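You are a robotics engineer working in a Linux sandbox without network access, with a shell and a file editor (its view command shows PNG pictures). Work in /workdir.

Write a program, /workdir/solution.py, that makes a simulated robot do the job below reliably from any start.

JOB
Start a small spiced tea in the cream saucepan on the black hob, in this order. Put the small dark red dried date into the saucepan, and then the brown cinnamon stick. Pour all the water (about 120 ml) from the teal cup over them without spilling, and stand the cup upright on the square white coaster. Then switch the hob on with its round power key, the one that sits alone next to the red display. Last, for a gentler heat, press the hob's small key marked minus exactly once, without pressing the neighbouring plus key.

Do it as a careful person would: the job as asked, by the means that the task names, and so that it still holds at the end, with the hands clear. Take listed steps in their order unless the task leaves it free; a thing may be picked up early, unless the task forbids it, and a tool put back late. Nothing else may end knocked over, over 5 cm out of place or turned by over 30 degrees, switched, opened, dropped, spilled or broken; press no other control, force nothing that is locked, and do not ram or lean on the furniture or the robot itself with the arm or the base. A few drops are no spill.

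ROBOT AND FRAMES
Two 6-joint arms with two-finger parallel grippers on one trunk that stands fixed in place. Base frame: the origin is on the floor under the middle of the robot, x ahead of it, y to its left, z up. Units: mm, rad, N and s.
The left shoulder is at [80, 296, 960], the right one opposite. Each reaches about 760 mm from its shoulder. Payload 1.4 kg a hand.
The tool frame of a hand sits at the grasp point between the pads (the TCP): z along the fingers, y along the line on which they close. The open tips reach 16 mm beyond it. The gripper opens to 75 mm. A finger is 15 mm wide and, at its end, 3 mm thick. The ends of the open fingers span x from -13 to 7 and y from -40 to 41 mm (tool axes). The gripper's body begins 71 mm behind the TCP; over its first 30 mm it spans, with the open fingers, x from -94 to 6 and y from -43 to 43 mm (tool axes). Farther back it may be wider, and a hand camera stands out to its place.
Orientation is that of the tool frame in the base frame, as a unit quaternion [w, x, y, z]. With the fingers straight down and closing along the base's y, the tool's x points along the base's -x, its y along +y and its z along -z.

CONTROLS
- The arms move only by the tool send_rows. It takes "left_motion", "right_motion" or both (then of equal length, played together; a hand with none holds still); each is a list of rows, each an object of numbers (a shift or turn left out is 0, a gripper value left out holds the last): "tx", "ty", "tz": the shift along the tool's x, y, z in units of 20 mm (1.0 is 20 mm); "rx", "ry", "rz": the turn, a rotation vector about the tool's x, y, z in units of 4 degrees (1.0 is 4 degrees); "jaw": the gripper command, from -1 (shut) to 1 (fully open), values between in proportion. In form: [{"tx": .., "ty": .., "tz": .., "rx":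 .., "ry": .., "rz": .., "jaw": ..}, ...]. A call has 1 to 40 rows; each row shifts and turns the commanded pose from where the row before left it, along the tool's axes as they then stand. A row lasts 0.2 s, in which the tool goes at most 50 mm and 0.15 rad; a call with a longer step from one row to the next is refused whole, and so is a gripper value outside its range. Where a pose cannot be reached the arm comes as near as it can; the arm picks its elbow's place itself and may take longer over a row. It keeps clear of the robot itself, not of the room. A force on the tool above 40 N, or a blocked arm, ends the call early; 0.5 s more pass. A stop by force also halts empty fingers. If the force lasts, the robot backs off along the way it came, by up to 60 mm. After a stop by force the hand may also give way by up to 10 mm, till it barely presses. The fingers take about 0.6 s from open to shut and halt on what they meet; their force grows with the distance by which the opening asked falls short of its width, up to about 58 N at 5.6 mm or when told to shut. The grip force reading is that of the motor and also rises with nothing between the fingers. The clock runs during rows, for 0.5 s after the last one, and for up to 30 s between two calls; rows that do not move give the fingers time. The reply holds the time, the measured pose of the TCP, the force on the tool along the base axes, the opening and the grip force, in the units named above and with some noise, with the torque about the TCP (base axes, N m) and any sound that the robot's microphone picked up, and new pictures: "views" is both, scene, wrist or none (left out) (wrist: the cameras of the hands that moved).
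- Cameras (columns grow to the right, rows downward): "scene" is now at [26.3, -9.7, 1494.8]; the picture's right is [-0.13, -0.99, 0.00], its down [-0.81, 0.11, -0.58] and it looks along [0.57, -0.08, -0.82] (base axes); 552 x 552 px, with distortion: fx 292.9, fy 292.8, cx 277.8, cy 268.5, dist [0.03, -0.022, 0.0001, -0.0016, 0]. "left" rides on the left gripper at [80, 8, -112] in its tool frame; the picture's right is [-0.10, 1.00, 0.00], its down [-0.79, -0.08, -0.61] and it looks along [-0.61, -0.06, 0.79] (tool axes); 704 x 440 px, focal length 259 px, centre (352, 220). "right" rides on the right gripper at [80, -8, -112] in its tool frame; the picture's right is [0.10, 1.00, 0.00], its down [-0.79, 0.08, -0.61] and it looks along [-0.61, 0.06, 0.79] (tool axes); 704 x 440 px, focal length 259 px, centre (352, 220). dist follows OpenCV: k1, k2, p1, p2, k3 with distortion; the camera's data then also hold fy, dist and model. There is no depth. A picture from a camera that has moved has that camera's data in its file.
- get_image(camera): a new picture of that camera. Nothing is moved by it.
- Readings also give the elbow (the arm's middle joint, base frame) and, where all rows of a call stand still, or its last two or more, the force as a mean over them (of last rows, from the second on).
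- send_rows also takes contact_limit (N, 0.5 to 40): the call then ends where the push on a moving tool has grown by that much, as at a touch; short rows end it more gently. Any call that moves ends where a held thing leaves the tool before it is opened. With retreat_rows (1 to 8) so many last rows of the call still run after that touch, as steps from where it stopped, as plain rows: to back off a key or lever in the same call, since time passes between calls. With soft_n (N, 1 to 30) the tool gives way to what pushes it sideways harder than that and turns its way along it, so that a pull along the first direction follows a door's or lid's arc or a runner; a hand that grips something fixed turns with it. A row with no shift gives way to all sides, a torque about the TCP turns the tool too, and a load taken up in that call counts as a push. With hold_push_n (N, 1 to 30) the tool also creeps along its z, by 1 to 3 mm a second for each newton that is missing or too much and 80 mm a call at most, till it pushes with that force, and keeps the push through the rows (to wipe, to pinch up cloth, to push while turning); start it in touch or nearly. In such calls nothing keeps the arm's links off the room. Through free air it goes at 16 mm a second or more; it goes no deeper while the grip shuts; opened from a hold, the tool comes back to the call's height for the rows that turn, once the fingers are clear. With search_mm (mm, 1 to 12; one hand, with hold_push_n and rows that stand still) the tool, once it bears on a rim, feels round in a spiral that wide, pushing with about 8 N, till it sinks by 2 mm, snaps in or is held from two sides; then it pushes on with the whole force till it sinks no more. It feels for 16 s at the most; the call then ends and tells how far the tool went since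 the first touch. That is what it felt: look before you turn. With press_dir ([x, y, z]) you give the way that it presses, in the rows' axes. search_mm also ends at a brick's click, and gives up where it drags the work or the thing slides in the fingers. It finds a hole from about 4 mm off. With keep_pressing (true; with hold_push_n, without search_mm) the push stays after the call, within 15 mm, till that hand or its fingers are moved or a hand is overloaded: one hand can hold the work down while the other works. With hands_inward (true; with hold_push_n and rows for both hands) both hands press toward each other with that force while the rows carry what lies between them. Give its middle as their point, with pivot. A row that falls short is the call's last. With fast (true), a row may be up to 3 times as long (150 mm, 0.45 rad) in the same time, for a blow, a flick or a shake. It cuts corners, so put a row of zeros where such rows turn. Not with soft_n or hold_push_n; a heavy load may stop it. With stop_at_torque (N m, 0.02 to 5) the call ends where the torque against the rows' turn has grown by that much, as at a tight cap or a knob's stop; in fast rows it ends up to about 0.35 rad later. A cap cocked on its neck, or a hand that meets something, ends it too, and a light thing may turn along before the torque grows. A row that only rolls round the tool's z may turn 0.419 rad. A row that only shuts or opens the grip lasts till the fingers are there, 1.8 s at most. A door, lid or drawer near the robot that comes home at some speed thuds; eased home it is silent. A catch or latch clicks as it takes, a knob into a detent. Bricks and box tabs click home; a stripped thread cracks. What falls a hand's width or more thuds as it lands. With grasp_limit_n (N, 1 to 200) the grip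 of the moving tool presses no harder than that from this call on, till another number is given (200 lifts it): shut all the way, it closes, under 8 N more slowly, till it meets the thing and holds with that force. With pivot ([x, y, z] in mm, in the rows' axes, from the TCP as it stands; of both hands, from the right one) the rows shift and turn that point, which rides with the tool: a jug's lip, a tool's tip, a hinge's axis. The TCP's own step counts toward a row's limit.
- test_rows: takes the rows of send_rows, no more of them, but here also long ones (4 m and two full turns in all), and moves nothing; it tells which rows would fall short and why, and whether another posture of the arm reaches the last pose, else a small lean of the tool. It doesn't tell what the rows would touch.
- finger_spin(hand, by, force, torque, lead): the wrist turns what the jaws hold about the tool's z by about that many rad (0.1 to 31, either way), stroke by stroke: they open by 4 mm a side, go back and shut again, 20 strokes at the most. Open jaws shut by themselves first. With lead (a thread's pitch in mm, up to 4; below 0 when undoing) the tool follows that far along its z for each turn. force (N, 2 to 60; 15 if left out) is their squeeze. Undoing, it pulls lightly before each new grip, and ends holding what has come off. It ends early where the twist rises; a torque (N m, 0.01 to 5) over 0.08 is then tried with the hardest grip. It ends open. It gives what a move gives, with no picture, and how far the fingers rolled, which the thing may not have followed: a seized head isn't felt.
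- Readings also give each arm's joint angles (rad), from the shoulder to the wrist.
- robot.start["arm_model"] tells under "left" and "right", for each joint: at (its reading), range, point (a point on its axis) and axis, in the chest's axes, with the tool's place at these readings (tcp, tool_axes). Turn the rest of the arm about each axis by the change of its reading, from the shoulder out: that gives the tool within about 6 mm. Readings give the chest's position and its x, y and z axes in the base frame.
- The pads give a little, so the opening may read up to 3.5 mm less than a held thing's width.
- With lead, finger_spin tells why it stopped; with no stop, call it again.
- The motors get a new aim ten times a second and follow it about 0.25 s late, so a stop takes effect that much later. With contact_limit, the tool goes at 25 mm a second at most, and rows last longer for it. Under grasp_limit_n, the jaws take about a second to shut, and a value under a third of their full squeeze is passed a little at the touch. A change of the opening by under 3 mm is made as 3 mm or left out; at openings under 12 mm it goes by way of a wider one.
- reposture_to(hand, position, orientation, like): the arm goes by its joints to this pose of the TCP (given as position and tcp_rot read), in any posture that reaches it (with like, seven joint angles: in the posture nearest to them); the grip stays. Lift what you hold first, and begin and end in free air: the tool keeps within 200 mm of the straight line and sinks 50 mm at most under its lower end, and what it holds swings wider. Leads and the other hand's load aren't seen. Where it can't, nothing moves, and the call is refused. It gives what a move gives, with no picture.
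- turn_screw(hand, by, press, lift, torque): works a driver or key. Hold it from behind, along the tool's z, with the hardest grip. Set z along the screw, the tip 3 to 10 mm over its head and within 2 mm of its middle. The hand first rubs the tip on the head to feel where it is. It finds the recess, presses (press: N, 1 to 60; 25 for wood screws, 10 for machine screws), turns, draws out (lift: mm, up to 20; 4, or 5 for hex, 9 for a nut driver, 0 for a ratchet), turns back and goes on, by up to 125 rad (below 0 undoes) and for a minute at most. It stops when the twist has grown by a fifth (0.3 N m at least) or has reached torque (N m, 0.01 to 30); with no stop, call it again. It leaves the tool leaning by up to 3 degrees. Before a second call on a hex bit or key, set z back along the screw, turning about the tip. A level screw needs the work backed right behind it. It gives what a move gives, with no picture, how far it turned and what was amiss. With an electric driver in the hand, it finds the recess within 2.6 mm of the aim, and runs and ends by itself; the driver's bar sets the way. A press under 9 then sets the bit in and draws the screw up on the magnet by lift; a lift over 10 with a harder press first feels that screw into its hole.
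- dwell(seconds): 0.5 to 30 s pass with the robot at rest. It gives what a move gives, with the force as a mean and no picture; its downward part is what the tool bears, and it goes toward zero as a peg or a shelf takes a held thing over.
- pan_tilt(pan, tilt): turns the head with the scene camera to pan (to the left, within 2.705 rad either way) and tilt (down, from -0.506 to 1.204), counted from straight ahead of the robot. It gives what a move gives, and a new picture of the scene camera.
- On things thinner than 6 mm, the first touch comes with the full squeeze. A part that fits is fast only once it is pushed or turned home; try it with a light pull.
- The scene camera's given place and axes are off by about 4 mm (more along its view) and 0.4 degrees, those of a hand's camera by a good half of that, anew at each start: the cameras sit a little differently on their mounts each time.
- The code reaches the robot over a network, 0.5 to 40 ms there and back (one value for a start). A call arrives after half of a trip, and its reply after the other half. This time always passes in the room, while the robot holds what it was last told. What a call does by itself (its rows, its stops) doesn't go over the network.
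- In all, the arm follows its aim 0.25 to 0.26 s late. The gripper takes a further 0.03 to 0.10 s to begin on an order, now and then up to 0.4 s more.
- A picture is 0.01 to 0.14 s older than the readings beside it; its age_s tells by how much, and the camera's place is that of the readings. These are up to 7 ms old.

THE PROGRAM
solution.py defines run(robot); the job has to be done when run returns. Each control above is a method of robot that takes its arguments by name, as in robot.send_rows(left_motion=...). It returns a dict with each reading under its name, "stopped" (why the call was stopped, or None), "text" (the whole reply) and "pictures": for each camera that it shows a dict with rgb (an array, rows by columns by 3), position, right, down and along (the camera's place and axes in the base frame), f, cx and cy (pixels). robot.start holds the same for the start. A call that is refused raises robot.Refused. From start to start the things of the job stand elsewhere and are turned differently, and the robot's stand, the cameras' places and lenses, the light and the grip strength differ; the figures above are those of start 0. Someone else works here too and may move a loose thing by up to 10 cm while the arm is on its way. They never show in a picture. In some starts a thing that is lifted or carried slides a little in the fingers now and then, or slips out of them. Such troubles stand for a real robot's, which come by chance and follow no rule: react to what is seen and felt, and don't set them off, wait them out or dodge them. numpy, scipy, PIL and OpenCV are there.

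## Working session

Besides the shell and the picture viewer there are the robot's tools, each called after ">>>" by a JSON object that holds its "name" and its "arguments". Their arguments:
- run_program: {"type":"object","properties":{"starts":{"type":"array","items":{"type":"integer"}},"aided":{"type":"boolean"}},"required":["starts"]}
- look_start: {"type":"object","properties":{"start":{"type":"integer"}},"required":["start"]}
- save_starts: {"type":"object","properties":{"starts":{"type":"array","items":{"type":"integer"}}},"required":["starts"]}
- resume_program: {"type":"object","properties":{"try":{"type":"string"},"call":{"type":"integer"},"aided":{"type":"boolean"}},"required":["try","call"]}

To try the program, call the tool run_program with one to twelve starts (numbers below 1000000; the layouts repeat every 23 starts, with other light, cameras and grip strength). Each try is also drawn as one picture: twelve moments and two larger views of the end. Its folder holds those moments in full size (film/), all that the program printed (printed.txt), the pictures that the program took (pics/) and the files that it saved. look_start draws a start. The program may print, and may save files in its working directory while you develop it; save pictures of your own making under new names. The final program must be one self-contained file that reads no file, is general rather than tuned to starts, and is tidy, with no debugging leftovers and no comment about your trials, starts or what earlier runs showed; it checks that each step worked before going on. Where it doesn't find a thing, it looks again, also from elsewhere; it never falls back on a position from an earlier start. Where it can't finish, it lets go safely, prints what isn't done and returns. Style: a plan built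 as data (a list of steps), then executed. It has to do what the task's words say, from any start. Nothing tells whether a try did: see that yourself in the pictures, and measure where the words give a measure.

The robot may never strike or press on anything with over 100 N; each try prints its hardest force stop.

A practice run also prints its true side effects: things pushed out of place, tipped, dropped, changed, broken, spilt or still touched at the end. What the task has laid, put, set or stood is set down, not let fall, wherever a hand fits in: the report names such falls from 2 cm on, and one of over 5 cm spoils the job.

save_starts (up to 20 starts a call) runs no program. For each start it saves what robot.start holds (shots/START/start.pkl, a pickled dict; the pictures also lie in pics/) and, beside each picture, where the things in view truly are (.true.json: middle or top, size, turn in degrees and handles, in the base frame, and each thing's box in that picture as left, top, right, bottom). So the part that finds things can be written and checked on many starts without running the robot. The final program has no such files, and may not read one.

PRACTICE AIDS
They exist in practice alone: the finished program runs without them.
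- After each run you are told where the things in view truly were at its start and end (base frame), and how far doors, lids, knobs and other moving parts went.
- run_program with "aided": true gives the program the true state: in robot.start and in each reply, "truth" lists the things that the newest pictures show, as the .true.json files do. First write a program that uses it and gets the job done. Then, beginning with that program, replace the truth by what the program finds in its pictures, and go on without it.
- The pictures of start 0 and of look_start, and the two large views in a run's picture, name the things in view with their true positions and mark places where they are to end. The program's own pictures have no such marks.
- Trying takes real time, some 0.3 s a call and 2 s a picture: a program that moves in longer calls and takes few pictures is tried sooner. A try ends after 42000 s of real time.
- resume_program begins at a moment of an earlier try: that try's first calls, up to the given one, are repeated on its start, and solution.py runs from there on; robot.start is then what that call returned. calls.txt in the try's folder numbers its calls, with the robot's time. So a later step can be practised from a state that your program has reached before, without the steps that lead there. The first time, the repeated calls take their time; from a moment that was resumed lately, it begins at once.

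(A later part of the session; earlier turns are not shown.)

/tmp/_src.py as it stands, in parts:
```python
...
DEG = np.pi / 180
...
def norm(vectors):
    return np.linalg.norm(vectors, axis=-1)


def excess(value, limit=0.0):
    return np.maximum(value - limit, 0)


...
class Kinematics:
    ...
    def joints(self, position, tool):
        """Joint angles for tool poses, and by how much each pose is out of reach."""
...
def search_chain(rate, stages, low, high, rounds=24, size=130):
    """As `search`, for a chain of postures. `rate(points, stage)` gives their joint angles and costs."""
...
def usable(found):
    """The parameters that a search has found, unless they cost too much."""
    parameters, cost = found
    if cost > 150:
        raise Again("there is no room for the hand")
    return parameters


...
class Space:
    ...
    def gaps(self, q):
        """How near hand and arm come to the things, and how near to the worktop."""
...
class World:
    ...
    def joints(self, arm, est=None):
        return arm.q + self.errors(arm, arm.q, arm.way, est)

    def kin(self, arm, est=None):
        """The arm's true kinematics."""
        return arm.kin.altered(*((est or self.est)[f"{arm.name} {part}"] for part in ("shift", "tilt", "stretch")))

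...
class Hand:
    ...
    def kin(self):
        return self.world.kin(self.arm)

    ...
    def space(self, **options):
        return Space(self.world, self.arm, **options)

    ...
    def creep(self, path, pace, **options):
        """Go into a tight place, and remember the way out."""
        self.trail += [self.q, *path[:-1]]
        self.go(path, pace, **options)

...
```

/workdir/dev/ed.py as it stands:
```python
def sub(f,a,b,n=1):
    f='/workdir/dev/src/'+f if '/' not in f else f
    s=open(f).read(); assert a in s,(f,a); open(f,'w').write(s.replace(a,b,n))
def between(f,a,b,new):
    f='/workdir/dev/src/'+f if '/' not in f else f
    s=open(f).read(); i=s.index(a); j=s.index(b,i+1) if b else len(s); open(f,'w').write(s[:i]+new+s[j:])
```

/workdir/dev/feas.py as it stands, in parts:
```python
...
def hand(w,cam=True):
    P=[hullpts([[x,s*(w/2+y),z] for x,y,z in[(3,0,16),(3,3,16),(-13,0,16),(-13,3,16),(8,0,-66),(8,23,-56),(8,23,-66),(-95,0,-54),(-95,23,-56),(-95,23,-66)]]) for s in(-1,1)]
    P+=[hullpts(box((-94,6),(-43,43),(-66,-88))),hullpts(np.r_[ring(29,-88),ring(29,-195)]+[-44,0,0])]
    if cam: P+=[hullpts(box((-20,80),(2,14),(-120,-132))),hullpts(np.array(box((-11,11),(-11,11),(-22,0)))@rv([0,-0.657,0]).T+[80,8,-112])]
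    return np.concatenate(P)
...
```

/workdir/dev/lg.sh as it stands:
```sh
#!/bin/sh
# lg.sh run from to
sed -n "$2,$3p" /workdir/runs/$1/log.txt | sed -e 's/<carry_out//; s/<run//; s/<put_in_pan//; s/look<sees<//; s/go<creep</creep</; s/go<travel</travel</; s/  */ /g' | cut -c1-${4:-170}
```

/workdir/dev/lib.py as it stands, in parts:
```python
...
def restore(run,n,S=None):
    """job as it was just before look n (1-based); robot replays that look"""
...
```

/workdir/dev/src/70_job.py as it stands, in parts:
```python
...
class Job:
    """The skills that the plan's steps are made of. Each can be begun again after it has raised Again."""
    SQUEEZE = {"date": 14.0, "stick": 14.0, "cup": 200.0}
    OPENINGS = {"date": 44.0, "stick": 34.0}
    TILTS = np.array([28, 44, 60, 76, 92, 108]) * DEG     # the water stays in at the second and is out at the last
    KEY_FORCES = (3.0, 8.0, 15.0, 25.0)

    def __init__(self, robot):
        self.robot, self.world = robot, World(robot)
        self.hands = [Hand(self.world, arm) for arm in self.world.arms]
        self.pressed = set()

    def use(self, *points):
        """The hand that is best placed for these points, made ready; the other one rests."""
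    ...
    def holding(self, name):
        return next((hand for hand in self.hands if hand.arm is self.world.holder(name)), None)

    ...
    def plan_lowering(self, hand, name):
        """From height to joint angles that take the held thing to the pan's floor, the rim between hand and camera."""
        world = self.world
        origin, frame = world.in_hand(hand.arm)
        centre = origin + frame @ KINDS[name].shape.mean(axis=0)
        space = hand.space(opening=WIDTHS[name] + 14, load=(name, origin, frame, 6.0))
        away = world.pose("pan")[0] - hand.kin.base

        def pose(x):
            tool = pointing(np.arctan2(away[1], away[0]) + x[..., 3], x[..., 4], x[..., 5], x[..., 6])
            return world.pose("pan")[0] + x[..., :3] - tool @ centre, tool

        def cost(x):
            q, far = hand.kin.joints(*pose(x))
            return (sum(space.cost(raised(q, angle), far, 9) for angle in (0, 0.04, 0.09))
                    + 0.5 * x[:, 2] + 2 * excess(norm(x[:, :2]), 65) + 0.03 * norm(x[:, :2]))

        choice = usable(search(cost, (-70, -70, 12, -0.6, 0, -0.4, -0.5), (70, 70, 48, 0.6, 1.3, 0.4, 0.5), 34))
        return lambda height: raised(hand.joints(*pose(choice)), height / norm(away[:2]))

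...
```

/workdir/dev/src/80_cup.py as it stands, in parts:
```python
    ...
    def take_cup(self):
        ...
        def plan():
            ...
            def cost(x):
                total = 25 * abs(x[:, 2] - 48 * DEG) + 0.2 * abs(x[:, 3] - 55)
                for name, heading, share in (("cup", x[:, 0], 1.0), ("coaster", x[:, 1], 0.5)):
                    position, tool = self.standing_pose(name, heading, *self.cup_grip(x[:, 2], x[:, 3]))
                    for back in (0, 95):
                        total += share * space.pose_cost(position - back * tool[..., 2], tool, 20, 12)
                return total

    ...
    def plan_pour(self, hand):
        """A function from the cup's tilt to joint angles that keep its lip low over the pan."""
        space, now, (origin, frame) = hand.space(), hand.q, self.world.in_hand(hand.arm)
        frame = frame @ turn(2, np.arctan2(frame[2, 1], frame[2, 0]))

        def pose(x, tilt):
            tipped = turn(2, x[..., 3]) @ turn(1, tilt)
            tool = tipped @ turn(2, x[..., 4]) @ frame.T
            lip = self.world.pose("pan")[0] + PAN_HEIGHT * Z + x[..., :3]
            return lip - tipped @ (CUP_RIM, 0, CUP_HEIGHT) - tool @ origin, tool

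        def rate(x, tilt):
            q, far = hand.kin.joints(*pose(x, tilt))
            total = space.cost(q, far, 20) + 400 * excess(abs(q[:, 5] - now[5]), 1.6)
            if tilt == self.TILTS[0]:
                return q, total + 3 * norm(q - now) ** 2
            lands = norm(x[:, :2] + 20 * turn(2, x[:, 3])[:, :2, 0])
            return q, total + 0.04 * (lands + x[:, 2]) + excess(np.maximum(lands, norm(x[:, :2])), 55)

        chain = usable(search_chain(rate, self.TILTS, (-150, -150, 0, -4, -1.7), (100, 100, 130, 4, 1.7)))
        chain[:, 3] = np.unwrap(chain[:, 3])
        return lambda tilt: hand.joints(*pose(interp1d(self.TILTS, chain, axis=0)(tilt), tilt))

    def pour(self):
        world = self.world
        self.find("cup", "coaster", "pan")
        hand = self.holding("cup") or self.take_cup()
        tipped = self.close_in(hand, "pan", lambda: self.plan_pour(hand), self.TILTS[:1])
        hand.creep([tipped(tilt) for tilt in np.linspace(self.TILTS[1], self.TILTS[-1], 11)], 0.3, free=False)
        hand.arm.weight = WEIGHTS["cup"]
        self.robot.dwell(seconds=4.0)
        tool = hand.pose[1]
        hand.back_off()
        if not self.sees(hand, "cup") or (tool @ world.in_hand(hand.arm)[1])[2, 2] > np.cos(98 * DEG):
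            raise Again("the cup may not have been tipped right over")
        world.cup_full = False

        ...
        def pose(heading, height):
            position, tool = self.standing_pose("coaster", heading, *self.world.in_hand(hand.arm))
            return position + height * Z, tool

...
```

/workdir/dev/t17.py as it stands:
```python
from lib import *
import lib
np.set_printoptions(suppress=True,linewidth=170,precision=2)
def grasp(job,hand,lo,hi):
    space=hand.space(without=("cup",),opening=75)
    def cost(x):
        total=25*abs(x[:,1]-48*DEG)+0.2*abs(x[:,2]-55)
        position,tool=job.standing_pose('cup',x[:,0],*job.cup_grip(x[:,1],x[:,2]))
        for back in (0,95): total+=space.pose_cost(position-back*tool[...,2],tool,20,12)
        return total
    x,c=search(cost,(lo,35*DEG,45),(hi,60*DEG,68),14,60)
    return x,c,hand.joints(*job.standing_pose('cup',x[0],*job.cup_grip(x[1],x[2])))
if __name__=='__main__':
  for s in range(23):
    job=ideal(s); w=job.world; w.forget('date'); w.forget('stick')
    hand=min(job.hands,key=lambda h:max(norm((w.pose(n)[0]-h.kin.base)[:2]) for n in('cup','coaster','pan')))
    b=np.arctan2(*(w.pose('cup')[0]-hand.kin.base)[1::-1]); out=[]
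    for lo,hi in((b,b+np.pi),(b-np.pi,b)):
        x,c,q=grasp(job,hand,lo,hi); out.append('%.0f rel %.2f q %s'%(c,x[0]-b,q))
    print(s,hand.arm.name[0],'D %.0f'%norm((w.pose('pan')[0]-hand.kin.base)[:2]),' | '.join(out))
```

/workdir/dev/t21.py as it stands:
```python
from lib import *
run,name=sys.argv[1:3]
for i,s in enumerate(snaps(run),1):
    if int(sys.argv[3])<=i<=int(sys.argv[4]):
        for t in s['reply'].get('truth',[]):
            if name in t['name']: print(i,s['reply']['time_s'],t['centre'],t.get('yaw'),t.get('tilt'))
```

```bash
cd /workdir/dev; python3 - <<'E'
from ed import *
sub('80_cup.py','''"""A function from the cup's tilt to joint angles that keep its lip low over the pan."""''','''"""A function from the number of a tilt in POURING to joint angles that keep the cup's lip low over the pan."""''')
sub('80_cup.py','''            if tilt == self.TILTS[0]:
                return q, total + 3 * norm(q - now) ** 2
''','''            if tilt < self.SAFE_TILT:
                return q, total + 3 * norm(q - now) ** 2 + 0.3 * excess(90 - x[:, 2])
''')
between('80_cup.py','        chain = usable(','    def pour','''        stages = self.POURING[::4]
        chain = usable(search_chain(rate, stages, (-150, -150, 0, -4, -1.7), (100, 100, 130, 4, 1.7)))
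        chain[:, 3] = np.unwrap(chain[:, 3])
        course = interp1d(stages, chain, axis=0)(self.POURING)
        for x, tilt in zip(course, self.POURING):
            higher = x + np.outer(np.arange(0, 80, 3), (0, 0, 1, 0, 0))
            x[:] = higher[rate(higher, tilt)[1].argmin()]
        return lambda number: hand.joints(*pose(course[number], self.POURING[number]))

''')
sub('80_cup.py','''lambda: self.plan_pour(hand), self.TILTS[:1])
        hand.creep([tipped(tilt) for tilt in np.linspace(self.TILTS[1], self.TILTS[-1], 11)], 0.3, free=False)''','''lambda: self.plan_pour(hand), (0,))
        hand.creep([tipped(number) for number in range(1, len(self.POURING))], 0.3, free=False)''')
sub('70_job.py','''    TILTS = np.array([28, 44, 60, 76, 92, 108]) * DEG     # the water stays in at the second and is out at the last
''','''    POURING = np.arange(28, 109, 4) * DEG   # the cup's tilts
    SAFE_TILT = 42 * DEG                    # up to which its water stays in
''')
sub('70_job.py','(70, 70, 48, 0.6, 1.3, 0.4, 0.5), 34))','(70, 70, 48, 0.6, 1.3, 0.4, 0.5), 50, 260))')
E
cat > t24.py <<'E'
from t18 import *
last={}; c0=lib.search_chain
def c1(*a): r=c0(*a); last['r']=r; return r
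lib.search_chain=c1
def check(tag,job,hand,n):
    out=[]
    for k in range(n):
        f=job.plan_pour(hand); Q=np.array([f(i) for i in range(21)]); D=np.concatenate([np.linspace(a,b,5) for a,b in zip(Q,Q[1:])])
        out.append('cost %.0f gap %.0f step %.0f'%(last['r'][1],hand.space().gaps(D)[0].min(),norm(np.diff(hand.kin.pose(Q)[0],axis=0)).max()))
    print(tag,' | '.join(out))
for a in sys.argv[1:]:
    if ':' in a: r,n=a.split(':'); job=restore(r,int(n)); check(a,job,job.hands[0],4)
    else: check(a,*holding(int(a)),2)
E
(python3 t24.py 019_start39:21 0 2 4 5 7 > /tmp/a.txt 2>&1 & python3 t24.py 8 10 11 16 17 19 21 > /tmp/b.txt 2>&1; wait); cat /tmp/a.txt /tmp/b.txt
```

```text
019_start39:21 cost 42 gap 19 step 26 | cost 41 gap 19 step 26 | cost 41 gap 19 step 27 | cost 41 gap 19 step 26
0 cost 13 gap 19 step 36 | cost 13 gap 19 step 29
2 cost 14 gap 19 step 30 | cost 15 gap 19 step 25
4 cost 15 gap 18 step 30 | cost 15 gap 20 step 27
5 cost 13 gap 17 step 36 | cost 13 gap 18 step 34
7 cost 12 gap 16 step 45 | cost 12 gap 19 step 33
8 cost 13 gap 17 step 43 | cost 12 gap 18 step 46
10 cost 13 gap 17 step 36 | cost 14 gap 19 step 34
11 cost 15 gap 19 step 24 | cost 15 gap 18 step 25
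16 cost 23 gap 19 step 23 | cost 23 gap 19 step 24
17 cost 11 gap 20 step 35 | cost 11 gap 19 step 20
19 cost 13 gap 19 step 31 | cost 13 gap 18 step 33
21 cost 12 gap 18 step 36 | cost 12 gap 17 step 36
```

```bash
cd /workdir; sed -i 's/for back in (0, 95):/for back in (0, 45, 95):/' dev/src/80_cup.py; dev/lg.sh 019_start26 22 62 175; cd dev; python3 t21.py 019_start26 jujube 5 16
```

```text
 at [482 88 848] off [-0.6 0.9 4.3] 0.1deg gap 20/79 q [ 0.7 0.57 1.85 0.3 1.98 -1.76]
LOOK05 l close_in z-0.4 dat -2,2/-2 sti? -2,3/0 cup -3,2 coa -3,3/0 pan -4,2 hob -3,2/-0 shift [-1.3 0.7 2.3] 
 34.1 l creep<close_in 5 [517 79 795] w44.1 g0 F [-6 4 2] 
 35.0 l creep<close_in 2 [516 76 793] w44.1 g0 F [-2 1 2] 
 at [510 92 791] off [0.3 0.8 1.1] 0.2deg gap 12/24 q [ 0.65 0.78 1.77 0.16 1.97 -1.78]
LOOK06 l close_in z-0.1 dat -3,1/0 sti? -2,2/0 cup -3,1 coa -3,2/0 pan? -5,1 hob -3,0/-0 shift [1.2 0.1 0.1] 
 37.2 l creep<pick 3 [522 76 775] w44.1 g0 F [-2 3 1] 
 at [517 91 773] off [-0.8 -0. -0.5] 0.0deg gap 6/6 q [ 0.65 0.85 1.73 0.15 1.98 -1.75]
 38.3 l creep<pick 3 [526 78 768] w44.1 g0 F [-3 2 2] 
 at [522 92 766] off [-1.7 0.6 1.2] 0.2deg gap 3/-2 q [ 0.64 0.88 1.71 0.14 1.98 -1.76]
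 40.9 l grip<grasp<pick 2 {'grasp_limit_n': 14.0} [529 76 769] w19.0 g10 F [-2 1 3] 
 42.8 l go<back_off<pick 7 [486 76 852] w19.0 g9 F [ 3 -3 -1] 
 at [483 89 851] off [ 1.3 -0.8 0.9] 0.5deg gap 27/83 q [ 0.7 0.57 1.85 0.3 1.98 -1.76]
LOOK07 l look<pick z+0.3 sti? -2,2/0 cup -3,1 coa -3,1/0 pan -5,1 hob -3,0/-0 shift [-1.1 1.5 -0.8] date slip [0 0 0 0 0 0]
 search plan_lowering<close_in cost 10.3 [-0.22 0.69 20.54 -0.33 0.66 -0.22 -0.27] 0.7s
 search route<travel<close_in cost 4.9 [ 0.67 0.54 1.23 0.53 1.93 -0.8 ] 2.0s
 51.1 l travel<close_in 20 [655 36 943] w19.0 g9 F [-10 4 -2] 
 at [649 37 939] off [ 1. 0.7 -1.2] 0.4deg gap 82/182 q [0.42 0.98 0.77 0.52 1.57 0.02]
LOOK08 l close_in z-0.7 sti? -2,2/0 cup? -3,2 coa? -3,2/0 pan -4,2 hob -3,1/-0 shift [-0.5 -0.9 -0.3] date slip [0 0 0 0 0 0]
 search plan_lowering<close_in cost 10.3 [-0.55 0.12 20.53 0.6 0.6 0.37 0.48] 0.7s
 54.0 l travel<close_in 3 [650 38 898] w19.0 g9 F [-3 0 2] 
 at [645 38 895] off [-2.3 -0.8 -0.4] 0.2deg gap 60/138 q [0.43 1.02 0.81 0.5 1.56 0.01]
LOOK09 l close_in z-0.9 sti? -2,2/0 cup? -3,2 coa? -3,2/0 pan -4,2 hob? -2,1/-0 shift [-0.1 -0.3 -0.7] date slip [ 4 -2 1 1 2 0]
 56.6 l go<creep 5 [645 44 842] w19.0 g9 F [ 0 -2 2] 
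 at [639 45 838] off [-0.6 2.2 0.2] 0.4deg gap 22/77 q [0.42 1.12 0.79 0.51 1.56 0. ]
 58.2 l go<creep 4 [641 44 819] w6.8 g0 F [10 -4 0] stopped in row 4 (left hand): the held thing left the tool; the commanded pose is now the measured one
LOOK10 s take_stock z-1.0 date:NONE sti -2,3/0 cup -3,2 coa -3,2/0 pan -4,3 hob -3,1/-0 
 60.8 l go<back_off<clear_hands 6 [648 35 902] w0.0 g4 F [ 6 -3 1] 
 at [643 38 897] off [-1.6 -0.6 1.9] 0.3deg gap 62/144 q [0.43 1.01 0.83 0.49 1.56 0.02]
 search route<travel<rest cost 9.1 [-0.49 0.06 1.17 0.8 1.65 -0.13] 1.7s
 search route<travel<rest cost 9.5 1.9s
 71.4 l travel<rest 32 [ 151 547 1114] w0.0 g3 F [1 0 1] 
 at [ 153 544 1110] off [ 0.1 -0.1 0.7] 0.6deg gap 23/357 q [-1.2 -0.35 1.64 1.2 1.57 0.01]
LOOK11 s find z-1.1 dat 0,2/9 sti -0,2/0 cup -2,1 coa -2,1/1 pan -3,2 hob -1,1/-0 
 search look_at<calibrate<use cost 24.2 [0.33 0.67 0.79 1.18 0.92 0.6 ] 0.4s
 80.6 l travel<look_at 25 [ 479 34 1073] w0.0 g4 F [0 1 0] 
 at [ 476 34 1073] off [0.8 3.4 6.8] 0.8deg gap 179/320 q [0.33 0.67 0.77 1.19 0.92 0.6 ]
LOOK12 l look<look_at<calibrate z-1.1 dat -0,1/4 sti? -0,1/0 cup -2,1 coa? -2,1/1 pan -3,2 hob -1,1/0 shift [ 0.8 -0.4 -0.8] 
 search look_at<calibrate<use cost 21.4 [ 0.79 0.64 0.78 1.24 2.1 -0.61] 0.5s
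 86.0 l travel<look_at 17 [ 474 33 1070] w0.0 g4 F [-2 4 -3] 
 at [ 469 40 1064] off [-0.3 -0.5 -3. ] 0.5deg gap 204/311 q [ 0.79 0.65 0.78 1.25 2.1 -0.6 ]
5 32.3 [532.0, 86.0, 749.0] -19.0 0
6 35.8 [532.0, 86.0, 749.0] -19.0 0
7 43.5 [491.0, 89.0, 832.0] -30.0 1
8 51.9 [667.0, 28.0, 930.0] 51.0 79
9 54.7 [661.0, 30.0, 884.0] 52.0 75
10 58.9 [664.0, 28.0, 801.0] 68.0 0
11 73.2 [664.0, 28.0, 801.0] 68.0 0
12 81.3 [664.0, 28.0, 801.0] 68.0 0
13 86.8 [664.0, 28.0, 801.0] 68.0 0
14 93.4 [664.0, 28.0, 801.0] 68.0 0
15 96.0 [664.0, 28.0, 801.0] 68.0 0
16 103.5 [664.0, 28.0, 801.0] 68.0 0
```

```bash
cd /workdir; ls; ls dev dev/src; wc -l dev/src/*.py; cat dev/build.sh
```

```text
dev
pics
runs
shots
solution.py
start0
view
dev:
base.py
build.sh
camerr.py
col.py
db.pkl
e1.py
e2.py
e3.py
ed.py
errm.py
fake.py
feas.py
fit1.py
fk1.py
fr2.py
fr3.py
fric.py
hooks.py
lg.sh
lib.py
mont.py
pf1.py
pf2.py
pf3.py
pnp0.py
poses.pkl
src
t1.py
t10.py
t11.py
t12.py
t13.py
t14.py
t15.py
t15v.py
t16.py
t17.py
t18.py
t19.py
t2.py
t20.py
t21.py
t22.py
t23.py
t24.py
t3.py
t4.py
t5.py
t6.py
t7.py
t8.py
t9.py
tab.py
tr.sh
truthlib.py
v2.py
v3.py
v4.py
v5.py
vis0.py
x_cup.py
x_e1.py
x_fric.py
x_self.py

dev/src:
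10_head.py
20_arm.py
30_see.py
40_space.py
50_world.py
60_hand.py
70_job.py
80_cup.py
90_run.py
  150 dev/src/10_head.py
  150 dev/src/20_arm.py
  267 dev/src/30_see.py
  180 dev/src/40_space.py
  409 dev/src/50_world.py
  172 dev/src/60_hand.py
  221 dev/src/70_job.py
  166 dev/src/80_cup.py
   43 dev/src/90_run.py
 1758 total
#!/bin/sh
# build.sh [dev [extra.py]]
cd /workdir
python3 - "$@" <<'P'
import sys,glob
s='\n\n\n'.join(open(f).read().strip('\n') for f in sorted(glob.glob('dev/src/*.py')))+'\n'
s=s.replace('\n\n\n    # ----','\n\n    # ----')
if len(sys.argv)>1:
    s+=open('dev/truthlib.py').read()+open('dev/hooks.py').read()+''.join(open(f).read() for f in sys.argv[2:])
open('solution.py','w').write(s)
P
python3 -c "import ast;ast.parse(open('solution.py').read())" && wc -l solution.py
```

```bash
cd /workdir; cat dev/src/10_head.py dev/src/20_arm.py
```

```text
"""Start a spiced tea: date and cinnamon into the pan, water over them, cup on its coaster, hob on, minus once.

The arms' readings are some degrees off, so every picture refines one estimate that holds both the places of
the things and the errors of the joints and cameras. Poses and routes are searched against that estimate.
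Units are mm, rad and N, in the base frame unless a name says otherwise.
"""
from contextlib import suppress
from copy import copy
from dataclasses import dataclass

import cv2
import numpy as np
from scipy.interpolate import interp1d
from scipy.linalg import block_diag
from scipy.ndimage import gaussian_filter, gaussian_filter1d, map_coordinates
from scipy.spatial.transform import Rotation

DEG = np.pi / 180
X, Y, Z = np.eye(3)
RANDOM = np.random.default_rng(0)


class Failed(Exception):
    """A step cannot be done."""


    """Something went amiss that another attempt may put right."""


# ---------------------------------------------------------------- geometry

def turn(axis, angle):
    """Rotation matrices about the coordinate axis number `axis`."""
    angle = np.asarray(angle, float)
    i, j = (axis + 1) % 3, (axis + 2) % 3
    out = np.zeros(angle.shape + (3, 3))
    out[..., axis, axis] = 1
    out[..., i, i] = out[..., j, j] = np.cos(angle)
    out[..., j, i] = np.sin(angle)
    out[..., i, j] = -out[..., j, i]
    return out


def rotation(vector):
    return cv2.Rodrigues(np.array(vector, float))[0]


def rotation_vector(matrix):
    return Rotation.from_matrix(matrix).as_rotvec()


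def norm(vectors):
    return np.linalg.norm(vectors, axis=-1)


def excess(value, limit=0.0):
    return np.maximum(value - limit, 0)


def circle(radius, z, count=40):
    angle = np.arange(count) * 2 * np.pi / count
    return np.c_[radius * np.cos(angle), radius * np.sin(angle), np.full(count, float(z))]


def lathe(*profile, count=40):
    """Points on a body of revolution, from (radius, height) pairs."""
    return np.concatenate([circle(radius, z, count) for radius, z in profile])


def corners(xs, ys, zs):
    return np.array([[x, y, z] for x in xs for y in ys for z in zs], float)


def line(start, end, spacing):
    start, end = np.array(start, float), np.array(end, float)
    return np.linspace(start, end, int(np.ceil(norm(end - start) / spacing)) + 1)


def pointing(heading, lean, side=0.0, roll=0.0):
    """A tool orientation: fingers down and camera behind, then leant towards `heading`, aside, and rolled."""
    return turn(2, heading) @ turn(1, np.pi - lean) @ turn(0, side) @ turn(2, roll)


# ---------------------------------------------------------------- the things and the hand

HOB_HALF, HOB_HEIGHT = np.array([145.0, 175.0]), 48.0
KEYS = {key: np.array([x, -140.0, 50.0]) for key, x in (("minus", -100), ("plus", -50), ("power", 100))}
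KEY_RADIUS = 10.5
DISPLAY = np.array([25.0, -140.0, 49.0])
PAN_RADIUS, PAN_HEIGHT, PAN_FLOOR = 95.0, 76.5, 4.0
CUP_FOOT, CUP_RIM, CUP_HEIGHT = 27.0, 35.0, 100.0
COASTER_HALF, COASTER_HEIGHT = 45.0, 4.0


@dataclass(frozen=True)
class Kind:
    """What a thing looks like. Shapes stand on z = 0 and are long along x."""
    shape: np.ndarray       # points whose convex hull is its outline
    colour: object          # score of white-balanced r, g, b: high on the thing
    level: float            # that score's threshold
    sure: float = 0.75      # the overlap of patch and outline at which it counts as found
    rough: float = 0.8      # how far the real outline may be from the shape
    fringe: float = 0.0     # the pixels by which its colour ends short of its outline
    period: float = 0.0     # the turn after which it looks the same again; 0 if it is round


KINDS = {
    "pan": Kind(lathe((92.8, 10.4), (PAN_RADIUS, PAN_HEIGHT), count=60),
                lambda r, g, b: np.minimum(r, g) - b - excess(r - g, 0.08), 0.11),
    "cup": Kind(lathe((CUP_FOOT, 0), (CUP_RIM, CUP_HEIGHT)),
                lambda r, g, b: np.minimum(g, b) - r - excess(r, 0.55), 0.17, sure=0.7, fringe=-0.5),
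    "coaster": Kind(corners((-COASTER_HALF, COASTER_HALF), (-COASTER_HALF, COASTER_HALF), (COASTER_HEIGHT,)),
                    lambda r, g, b: np.minimum(b - r + 0.25 * (b - 1.3), b - 1), 0.13, period=np.pi / 2),
    "date": Kind(lathe(*[(np.cos(a), 1 + np.sin(a)) for a in np.linspace(-1.4, 1.4, 9)], count=20) * (14.5, 10.5, 9),
                 lambda r, g, b: (r - g - 2 * excess(g - b) - excess(r, 1.0)) / (0.3 + g), 0.2,
                 sure=0.5, rough=0.5, fringe=0.9, period=np.pi),
    "stick": Kind(lathe((6, -35), (6, 35), count=12)[:, ::-1] + 6 * Z,
                  lambda r, g, b: np.minimum(r - g, 2.2 * (g - b)), 0.13, sure=0.5, rough=0.6, period=np.pi),
}
THINGS = ("hob", *KINDS)
WIDTHS = {"date": 21.0, "stick": 12.0, "cup": 62.0}     # where they are taken
WEIGHTS = {"date": 0.05, "stick": 0.05, "cup": 0.9, "water": 1.1}
GLOW = Kind(np.zeros((0, 3)), lambda r, g, b: np.minimum(r - g, r - 0.3), 0.25)

# The kitchen round the hob, in the hob's frame: the arms keep out of these.
BLOCKS = {      # x, y, half length, half width, height
    "wall": (0, 600, 900, 265, 2000),
    "bottles": (100, 320, 170, 60, 280),
    "side counter": (575, -300, 400, 700, 65),
    "pan's handle": (150, 110, 95, 60, 140),
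    "jug's handle": (-196, 210, 42, 20, 215),
}
POSTS = {       # x, y, radius at the foot, radius at the top, height
    "jug": (-281, 210, 54, 70, 245),
    "kettle": (-485, 100, 92, 62, 238),
    "kettle's handle": (-462, 12, 30, 30, 203),
}
PLATFORM = (172.0, 425.0, 902.0)   # the robot's own: half length, half width, height
OPEN = 75.0
TIP = np.array([-5.0, 0.0, 16.0])
FINGER = np.array([[3, 0, 16], [3, 3, 16], [-13, 0, 16], [-13, 3, 16], [8, 0, -66], [8, 23, -56], [8, 23, -66],
                   [-95, 0, -54], [-95, 23, -56], [-95, 23, -66]], float)
RAILS = corners((-94, 6), (-43, 43), (-66, -88))


def fingers(opening):
    return [(FINGER + Y * opening / 2) * (1, side, 1) for side in (-1, 1)]


# ---------------------------------------------------------------- arms

class Kinematics:
    """Closed-form kinematics of one arm, with the lengths taken from the robot's own arm model."""
    SQUARE = np.array([0, 0, np.pi / 2, 0, np.pi / 2, 0])
    TOOL = turn(1, np.pi / 2)
    USED = np.array([[-1.7, -0.8, 0.44, -9, -9, -9], [1.8, 9, 9, 9, 9, 9]])     # not backwards, never stretched

    def __init__(self, model, chest):
        self.live = [i for i, (low, high) in enumerate(model["range"]) if high > low]
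        at, limits, axes = (np.array(model[key], float)[self.live] for key in ("at", "range", "axis"))
        points = np.vstack([np.array(model["point"])[self.live], model["tcp"]]) + chest
        for i in range(6):
            step = rotation(axes[i] / norm(axes[i]) * (self.SQUARE[i] - at[i]))
            points[i + 1:] = (points[i + 1:] - points[i]) @ step.T + points[i]
            axes[i + 1:] = axes[i + 1:] @ step.T
        self.sign = np.sign(axes.sum(axis=1))
        self.low, self.high = np.clip(limits.T + [[0.03], [-0.03]], *self.USED)
        self.base, self.tilt = points[0], np.eye(3)
        flat = (points - self.base) * (1, 0, 1)
        centre = np.array([flat[4, 0], 0, flat[5, 2]])
        self.shoulder, self.upper, self.fore = flat[1], flat[2] - flat[1], flat[3] - flat[2]
        self.link, self.hand = centre[0] - flat[3, 0], flat[6] - centre

    def altered(self, shift, tilt, stretch):
        """The same arm with its base shifted and tilted, and upper arm, forearm and hand longer."""
        other = copy(self)
        other.base, other.tilt = self.base + shift, rotation([*tilt, 0])
        other.upper, other.fore, other.hand = (part * (1 + more / norm(part))
                                               for part, more in zip((self.upper, self.fore, self.hand), stretch))
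        return other

    def chain(self, q):
        """The points (shoulder, elbow, wrist, wrist centre, TCP) and the frames of wrist link and tool."""
        a = (np.asarray(q) - self.SQUARE) * self.sign
        frame = self.tilt @ turn(2, a[..., 0])
        points = [self.base + frame @ self.shoulder]
        for i, length in ((1, self.upper), (2, self.fore), (3, self.link * X)):
            frame = frame @ turn(1, a[..., i])
            points.append(points[-1] + frame @ length)
        hand = frame @ turn(2, a[..., 4]) @ turn(0, a[..., 5])
        return points + [points[-1] + hand @ self.hand], frame, hand @ self.TOOL

    def pose(self, q):
        points, _, tool = self.chain(q)
        return points[-1], tool

    def joints(self, position, tool):
        """Joint angles for tool poses, and by how much each pose is out of reach."""
        hand = self.tilt.T @ tool @ self.TOOL.T
        centre = (position - self.base) @ self.tilt - hand @ self.hand
        swing = np.arctan2(centre[..., 1], centre[..., 0])
        m = turn(2, -swing) @ hand
        pitch = np.arctan2(-m[..., 2, 0], m[..., 0, 0])
        out = norm(centre[..., :2]) - self.link * np.cos(pitch) - self.shoulder[0]
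        up = centre[..., 2] + self.link * np.sin(pitch) - self.shoulder[2]
        upper, fore, crook = norm(self.upper), norm(self.fore), np.arctan2(self.fore[0], self.fore[2])
        span, least = np.hypot(out, up), self.low[2] + 0.02 - np.pi / 2 + crook
        bend = np.arccos(np.clip((span ** 2 - upper ** 2 - fore ** 2) / (2 * upper * fore), -1, np.cos(least)))
        shoulder = np.arctan2(out, up) - np.arctan2(fore * np.sin(bend), upper + fore * np.cos(bend))
        elbow = bend - crook
        a = np.stack([swing, shoulder, elbow, pitch - shoulder - elbow, np.arcsin(np.clip(m[..., 1, 0], -1, 1)),
                      np.arctan2(-m[..., 1, 2], m[..., 1, 1])], axis=-1)
        return a * self.sign + self.SQUARE, excess(span, abs(upper + fore * np.exp(1j * least)))

    def slopes(self, q):
        """How the TCP shifts (mm per rad) and turns (100 for one to one) with each joint."""
        position, tool = self.pose(q + 1e-4 * np.eye(7, 6, -1))
        return np.c_[position[1:] - position[0], 100 * rotation_vector(tool[1:] @ tool[0].T)].T / 1e-4


STILL = {"tx": 0.0}


class Arm:
    """Drives one arm along paths of motor angles and makes up for the friction and sag of its soft joints."""
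    FRICTION = np.array([0.2, 0.0, 0.3, 0.36, 0.35, 0.28]) * DEG
    LEVER_FRICTION = np.array([0, 1.45e-3, 0, 0, 0, 0]) * DEG               # per mm of reach
    SOFTNESS = np.array([0.8, 0.75, 0.7, 3.8, 3.5, 3.5]) * 1e-3 * DEG       # per N mm
    BACKLASH = 0.25 * DEG
    ROW_SHIFT, ROW_TURN, MOST_ROWS = 36.0, 0.125, 39

    def __init__(self, robot, name):
        self.robot, self.name = robot, name
        self.kin = Kinematics(robot.start["arm_model"][name], np.array(robot.start["chest position"]))
        self.q = np.array(robot.start[name + "_joint angles"])[self.kin.live]
        self.goal = self.aim = self.q   # where the joints were last meant to go, and the command for that
        self.seen_at = self.q           # the angles at the last picture
        self.way = np.zeros(6)          # to which side each joint last moved, -1 to 1
        self.pull = np.zeros(6)         # to which side each joint was last driven, -1 to 1
        self.trim = np.zeros(3)         # by how much the TCP has lately ended short of its goals
        self.weight = 0.0               # what the hand is to bear; below zero it presses down
        self.held = None
        self.take(robot.start)
        (position, tool), lens = self.kin.pose(self.q), Picture(robot.start["pictures"][name]).stated
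        self.lens = Camera(tool.T @ (lens.position - position), tool.T @ lens.axes, lens.focal, lens.centre)

    def take(self, reply):
        q = np.array(reply[self.name + "_joint angles"])[self.kin.live]
        self.way = np.clip(self.way + (q - self.q) / self.BACKLASH, -1, 1)
        self.q, self.opening, self.reply = q, reply[self.name + "_gripper_width"], reply

    def send(self, rows, **options):
        """Play rows. Returns why the arm stopped early, if it did; its command is then where it stands."""
        self.take(self.robot.send_rows(**{self.name + "_motion": rows}, **options))
        stopped = self.reply["stopped"] or ("out of reach" in self.reply["text"] and "out of reach")
        if stopped:
            self.goal, self.aim, self.pull = self.q, self.q, np.zeros(6)
        return stopped

    def rows(self, path, pace):
        """The rows that take the joints on through the waypoints."""
        aims = [self.aim]
        for goal in path:
            slopes = self.kin.slopes(goal)
            goal = goal + np.linalg.solve(slopes.T @ slopes + 100 * np.eye(6), slopes[:3].T @ self.trim)
            position, tool = self.kin.pose(np.linspace(self.goal, goal, 9))
            turns = rotation_vector(tool[:-1].transpose(0, 2, 1) @ tool[1:])
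            count = 8 * max(norm(np.diff(position, axis=0)).max() / self.ROW_SHIFT, norm(turns).max() / self.ROW_TURN)
            for step in np.linspace(self.goal, goal, int(count / pace) + 2)[1:]:
                self.pull = np.clip(self.pull + (step - self.goal) / (0.15 * DEG), -1, 1)
                levers = self.kin.slopes(step)[2]
                lead = (self.FRICTION + self.LEVER_FRICTION * abs(levers)) * self.pull
                self.goal = step
                self.aim = np.clip(step + lead + self.weight * self.SOFTNESS * levers,
                                   self.kin.low - 0.02, self.kin.high + 0.02)
                aims.append(self.aim)
        position, tool = self.kin.pose(np.array(aims))
        back = tool[:-1].transpose(0, 2, 1)
        shifts = (back @ np.diff(position, axis=0)[..., None])[..., 0] / 20
        rows = []
        for row in np.c_[shifts, rotation_vector(back @ tool[1:]) / (4 * DEG)]:
            parts = int(max(norm(row[:3]) / 2.45, norm(row[3:]) / 2.1)) + 1
            rows += [dict(zip(("tx", "ty", "tz", "rx", "ry", "rz"), (row / parts).tolist()))] * parts
        return rows

    def follow(self, path, pace, free):
        """Go through waypoints of motor angles, the last one in `free` air or not. Returns why the arm stopped."""
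        rows = self.rows(path, pace)
        for first in range(0, len(rows), self.MOST_ROWS):
            if stopped := self.send(rows[first:first + self.MOST_ROWS] + [STILL]):
                return stopped
        miss = self.kin.pose(path[-1])[0] - self.kin.pose(self.q)[0]
        if free and norm(miss) < 16:
            self.trim = np.clip(self.trim + 0.6 * miss, -8, 8)
        return None

    def grip(self, opening, force=200):
        """Set the jaws and give them time to get there."""
        return self.send([{"jaw": 2 * float(np.clip(opening, 0, OPEN)) / OPEN - 1}] * 2, grasp_limit_n=force)
```

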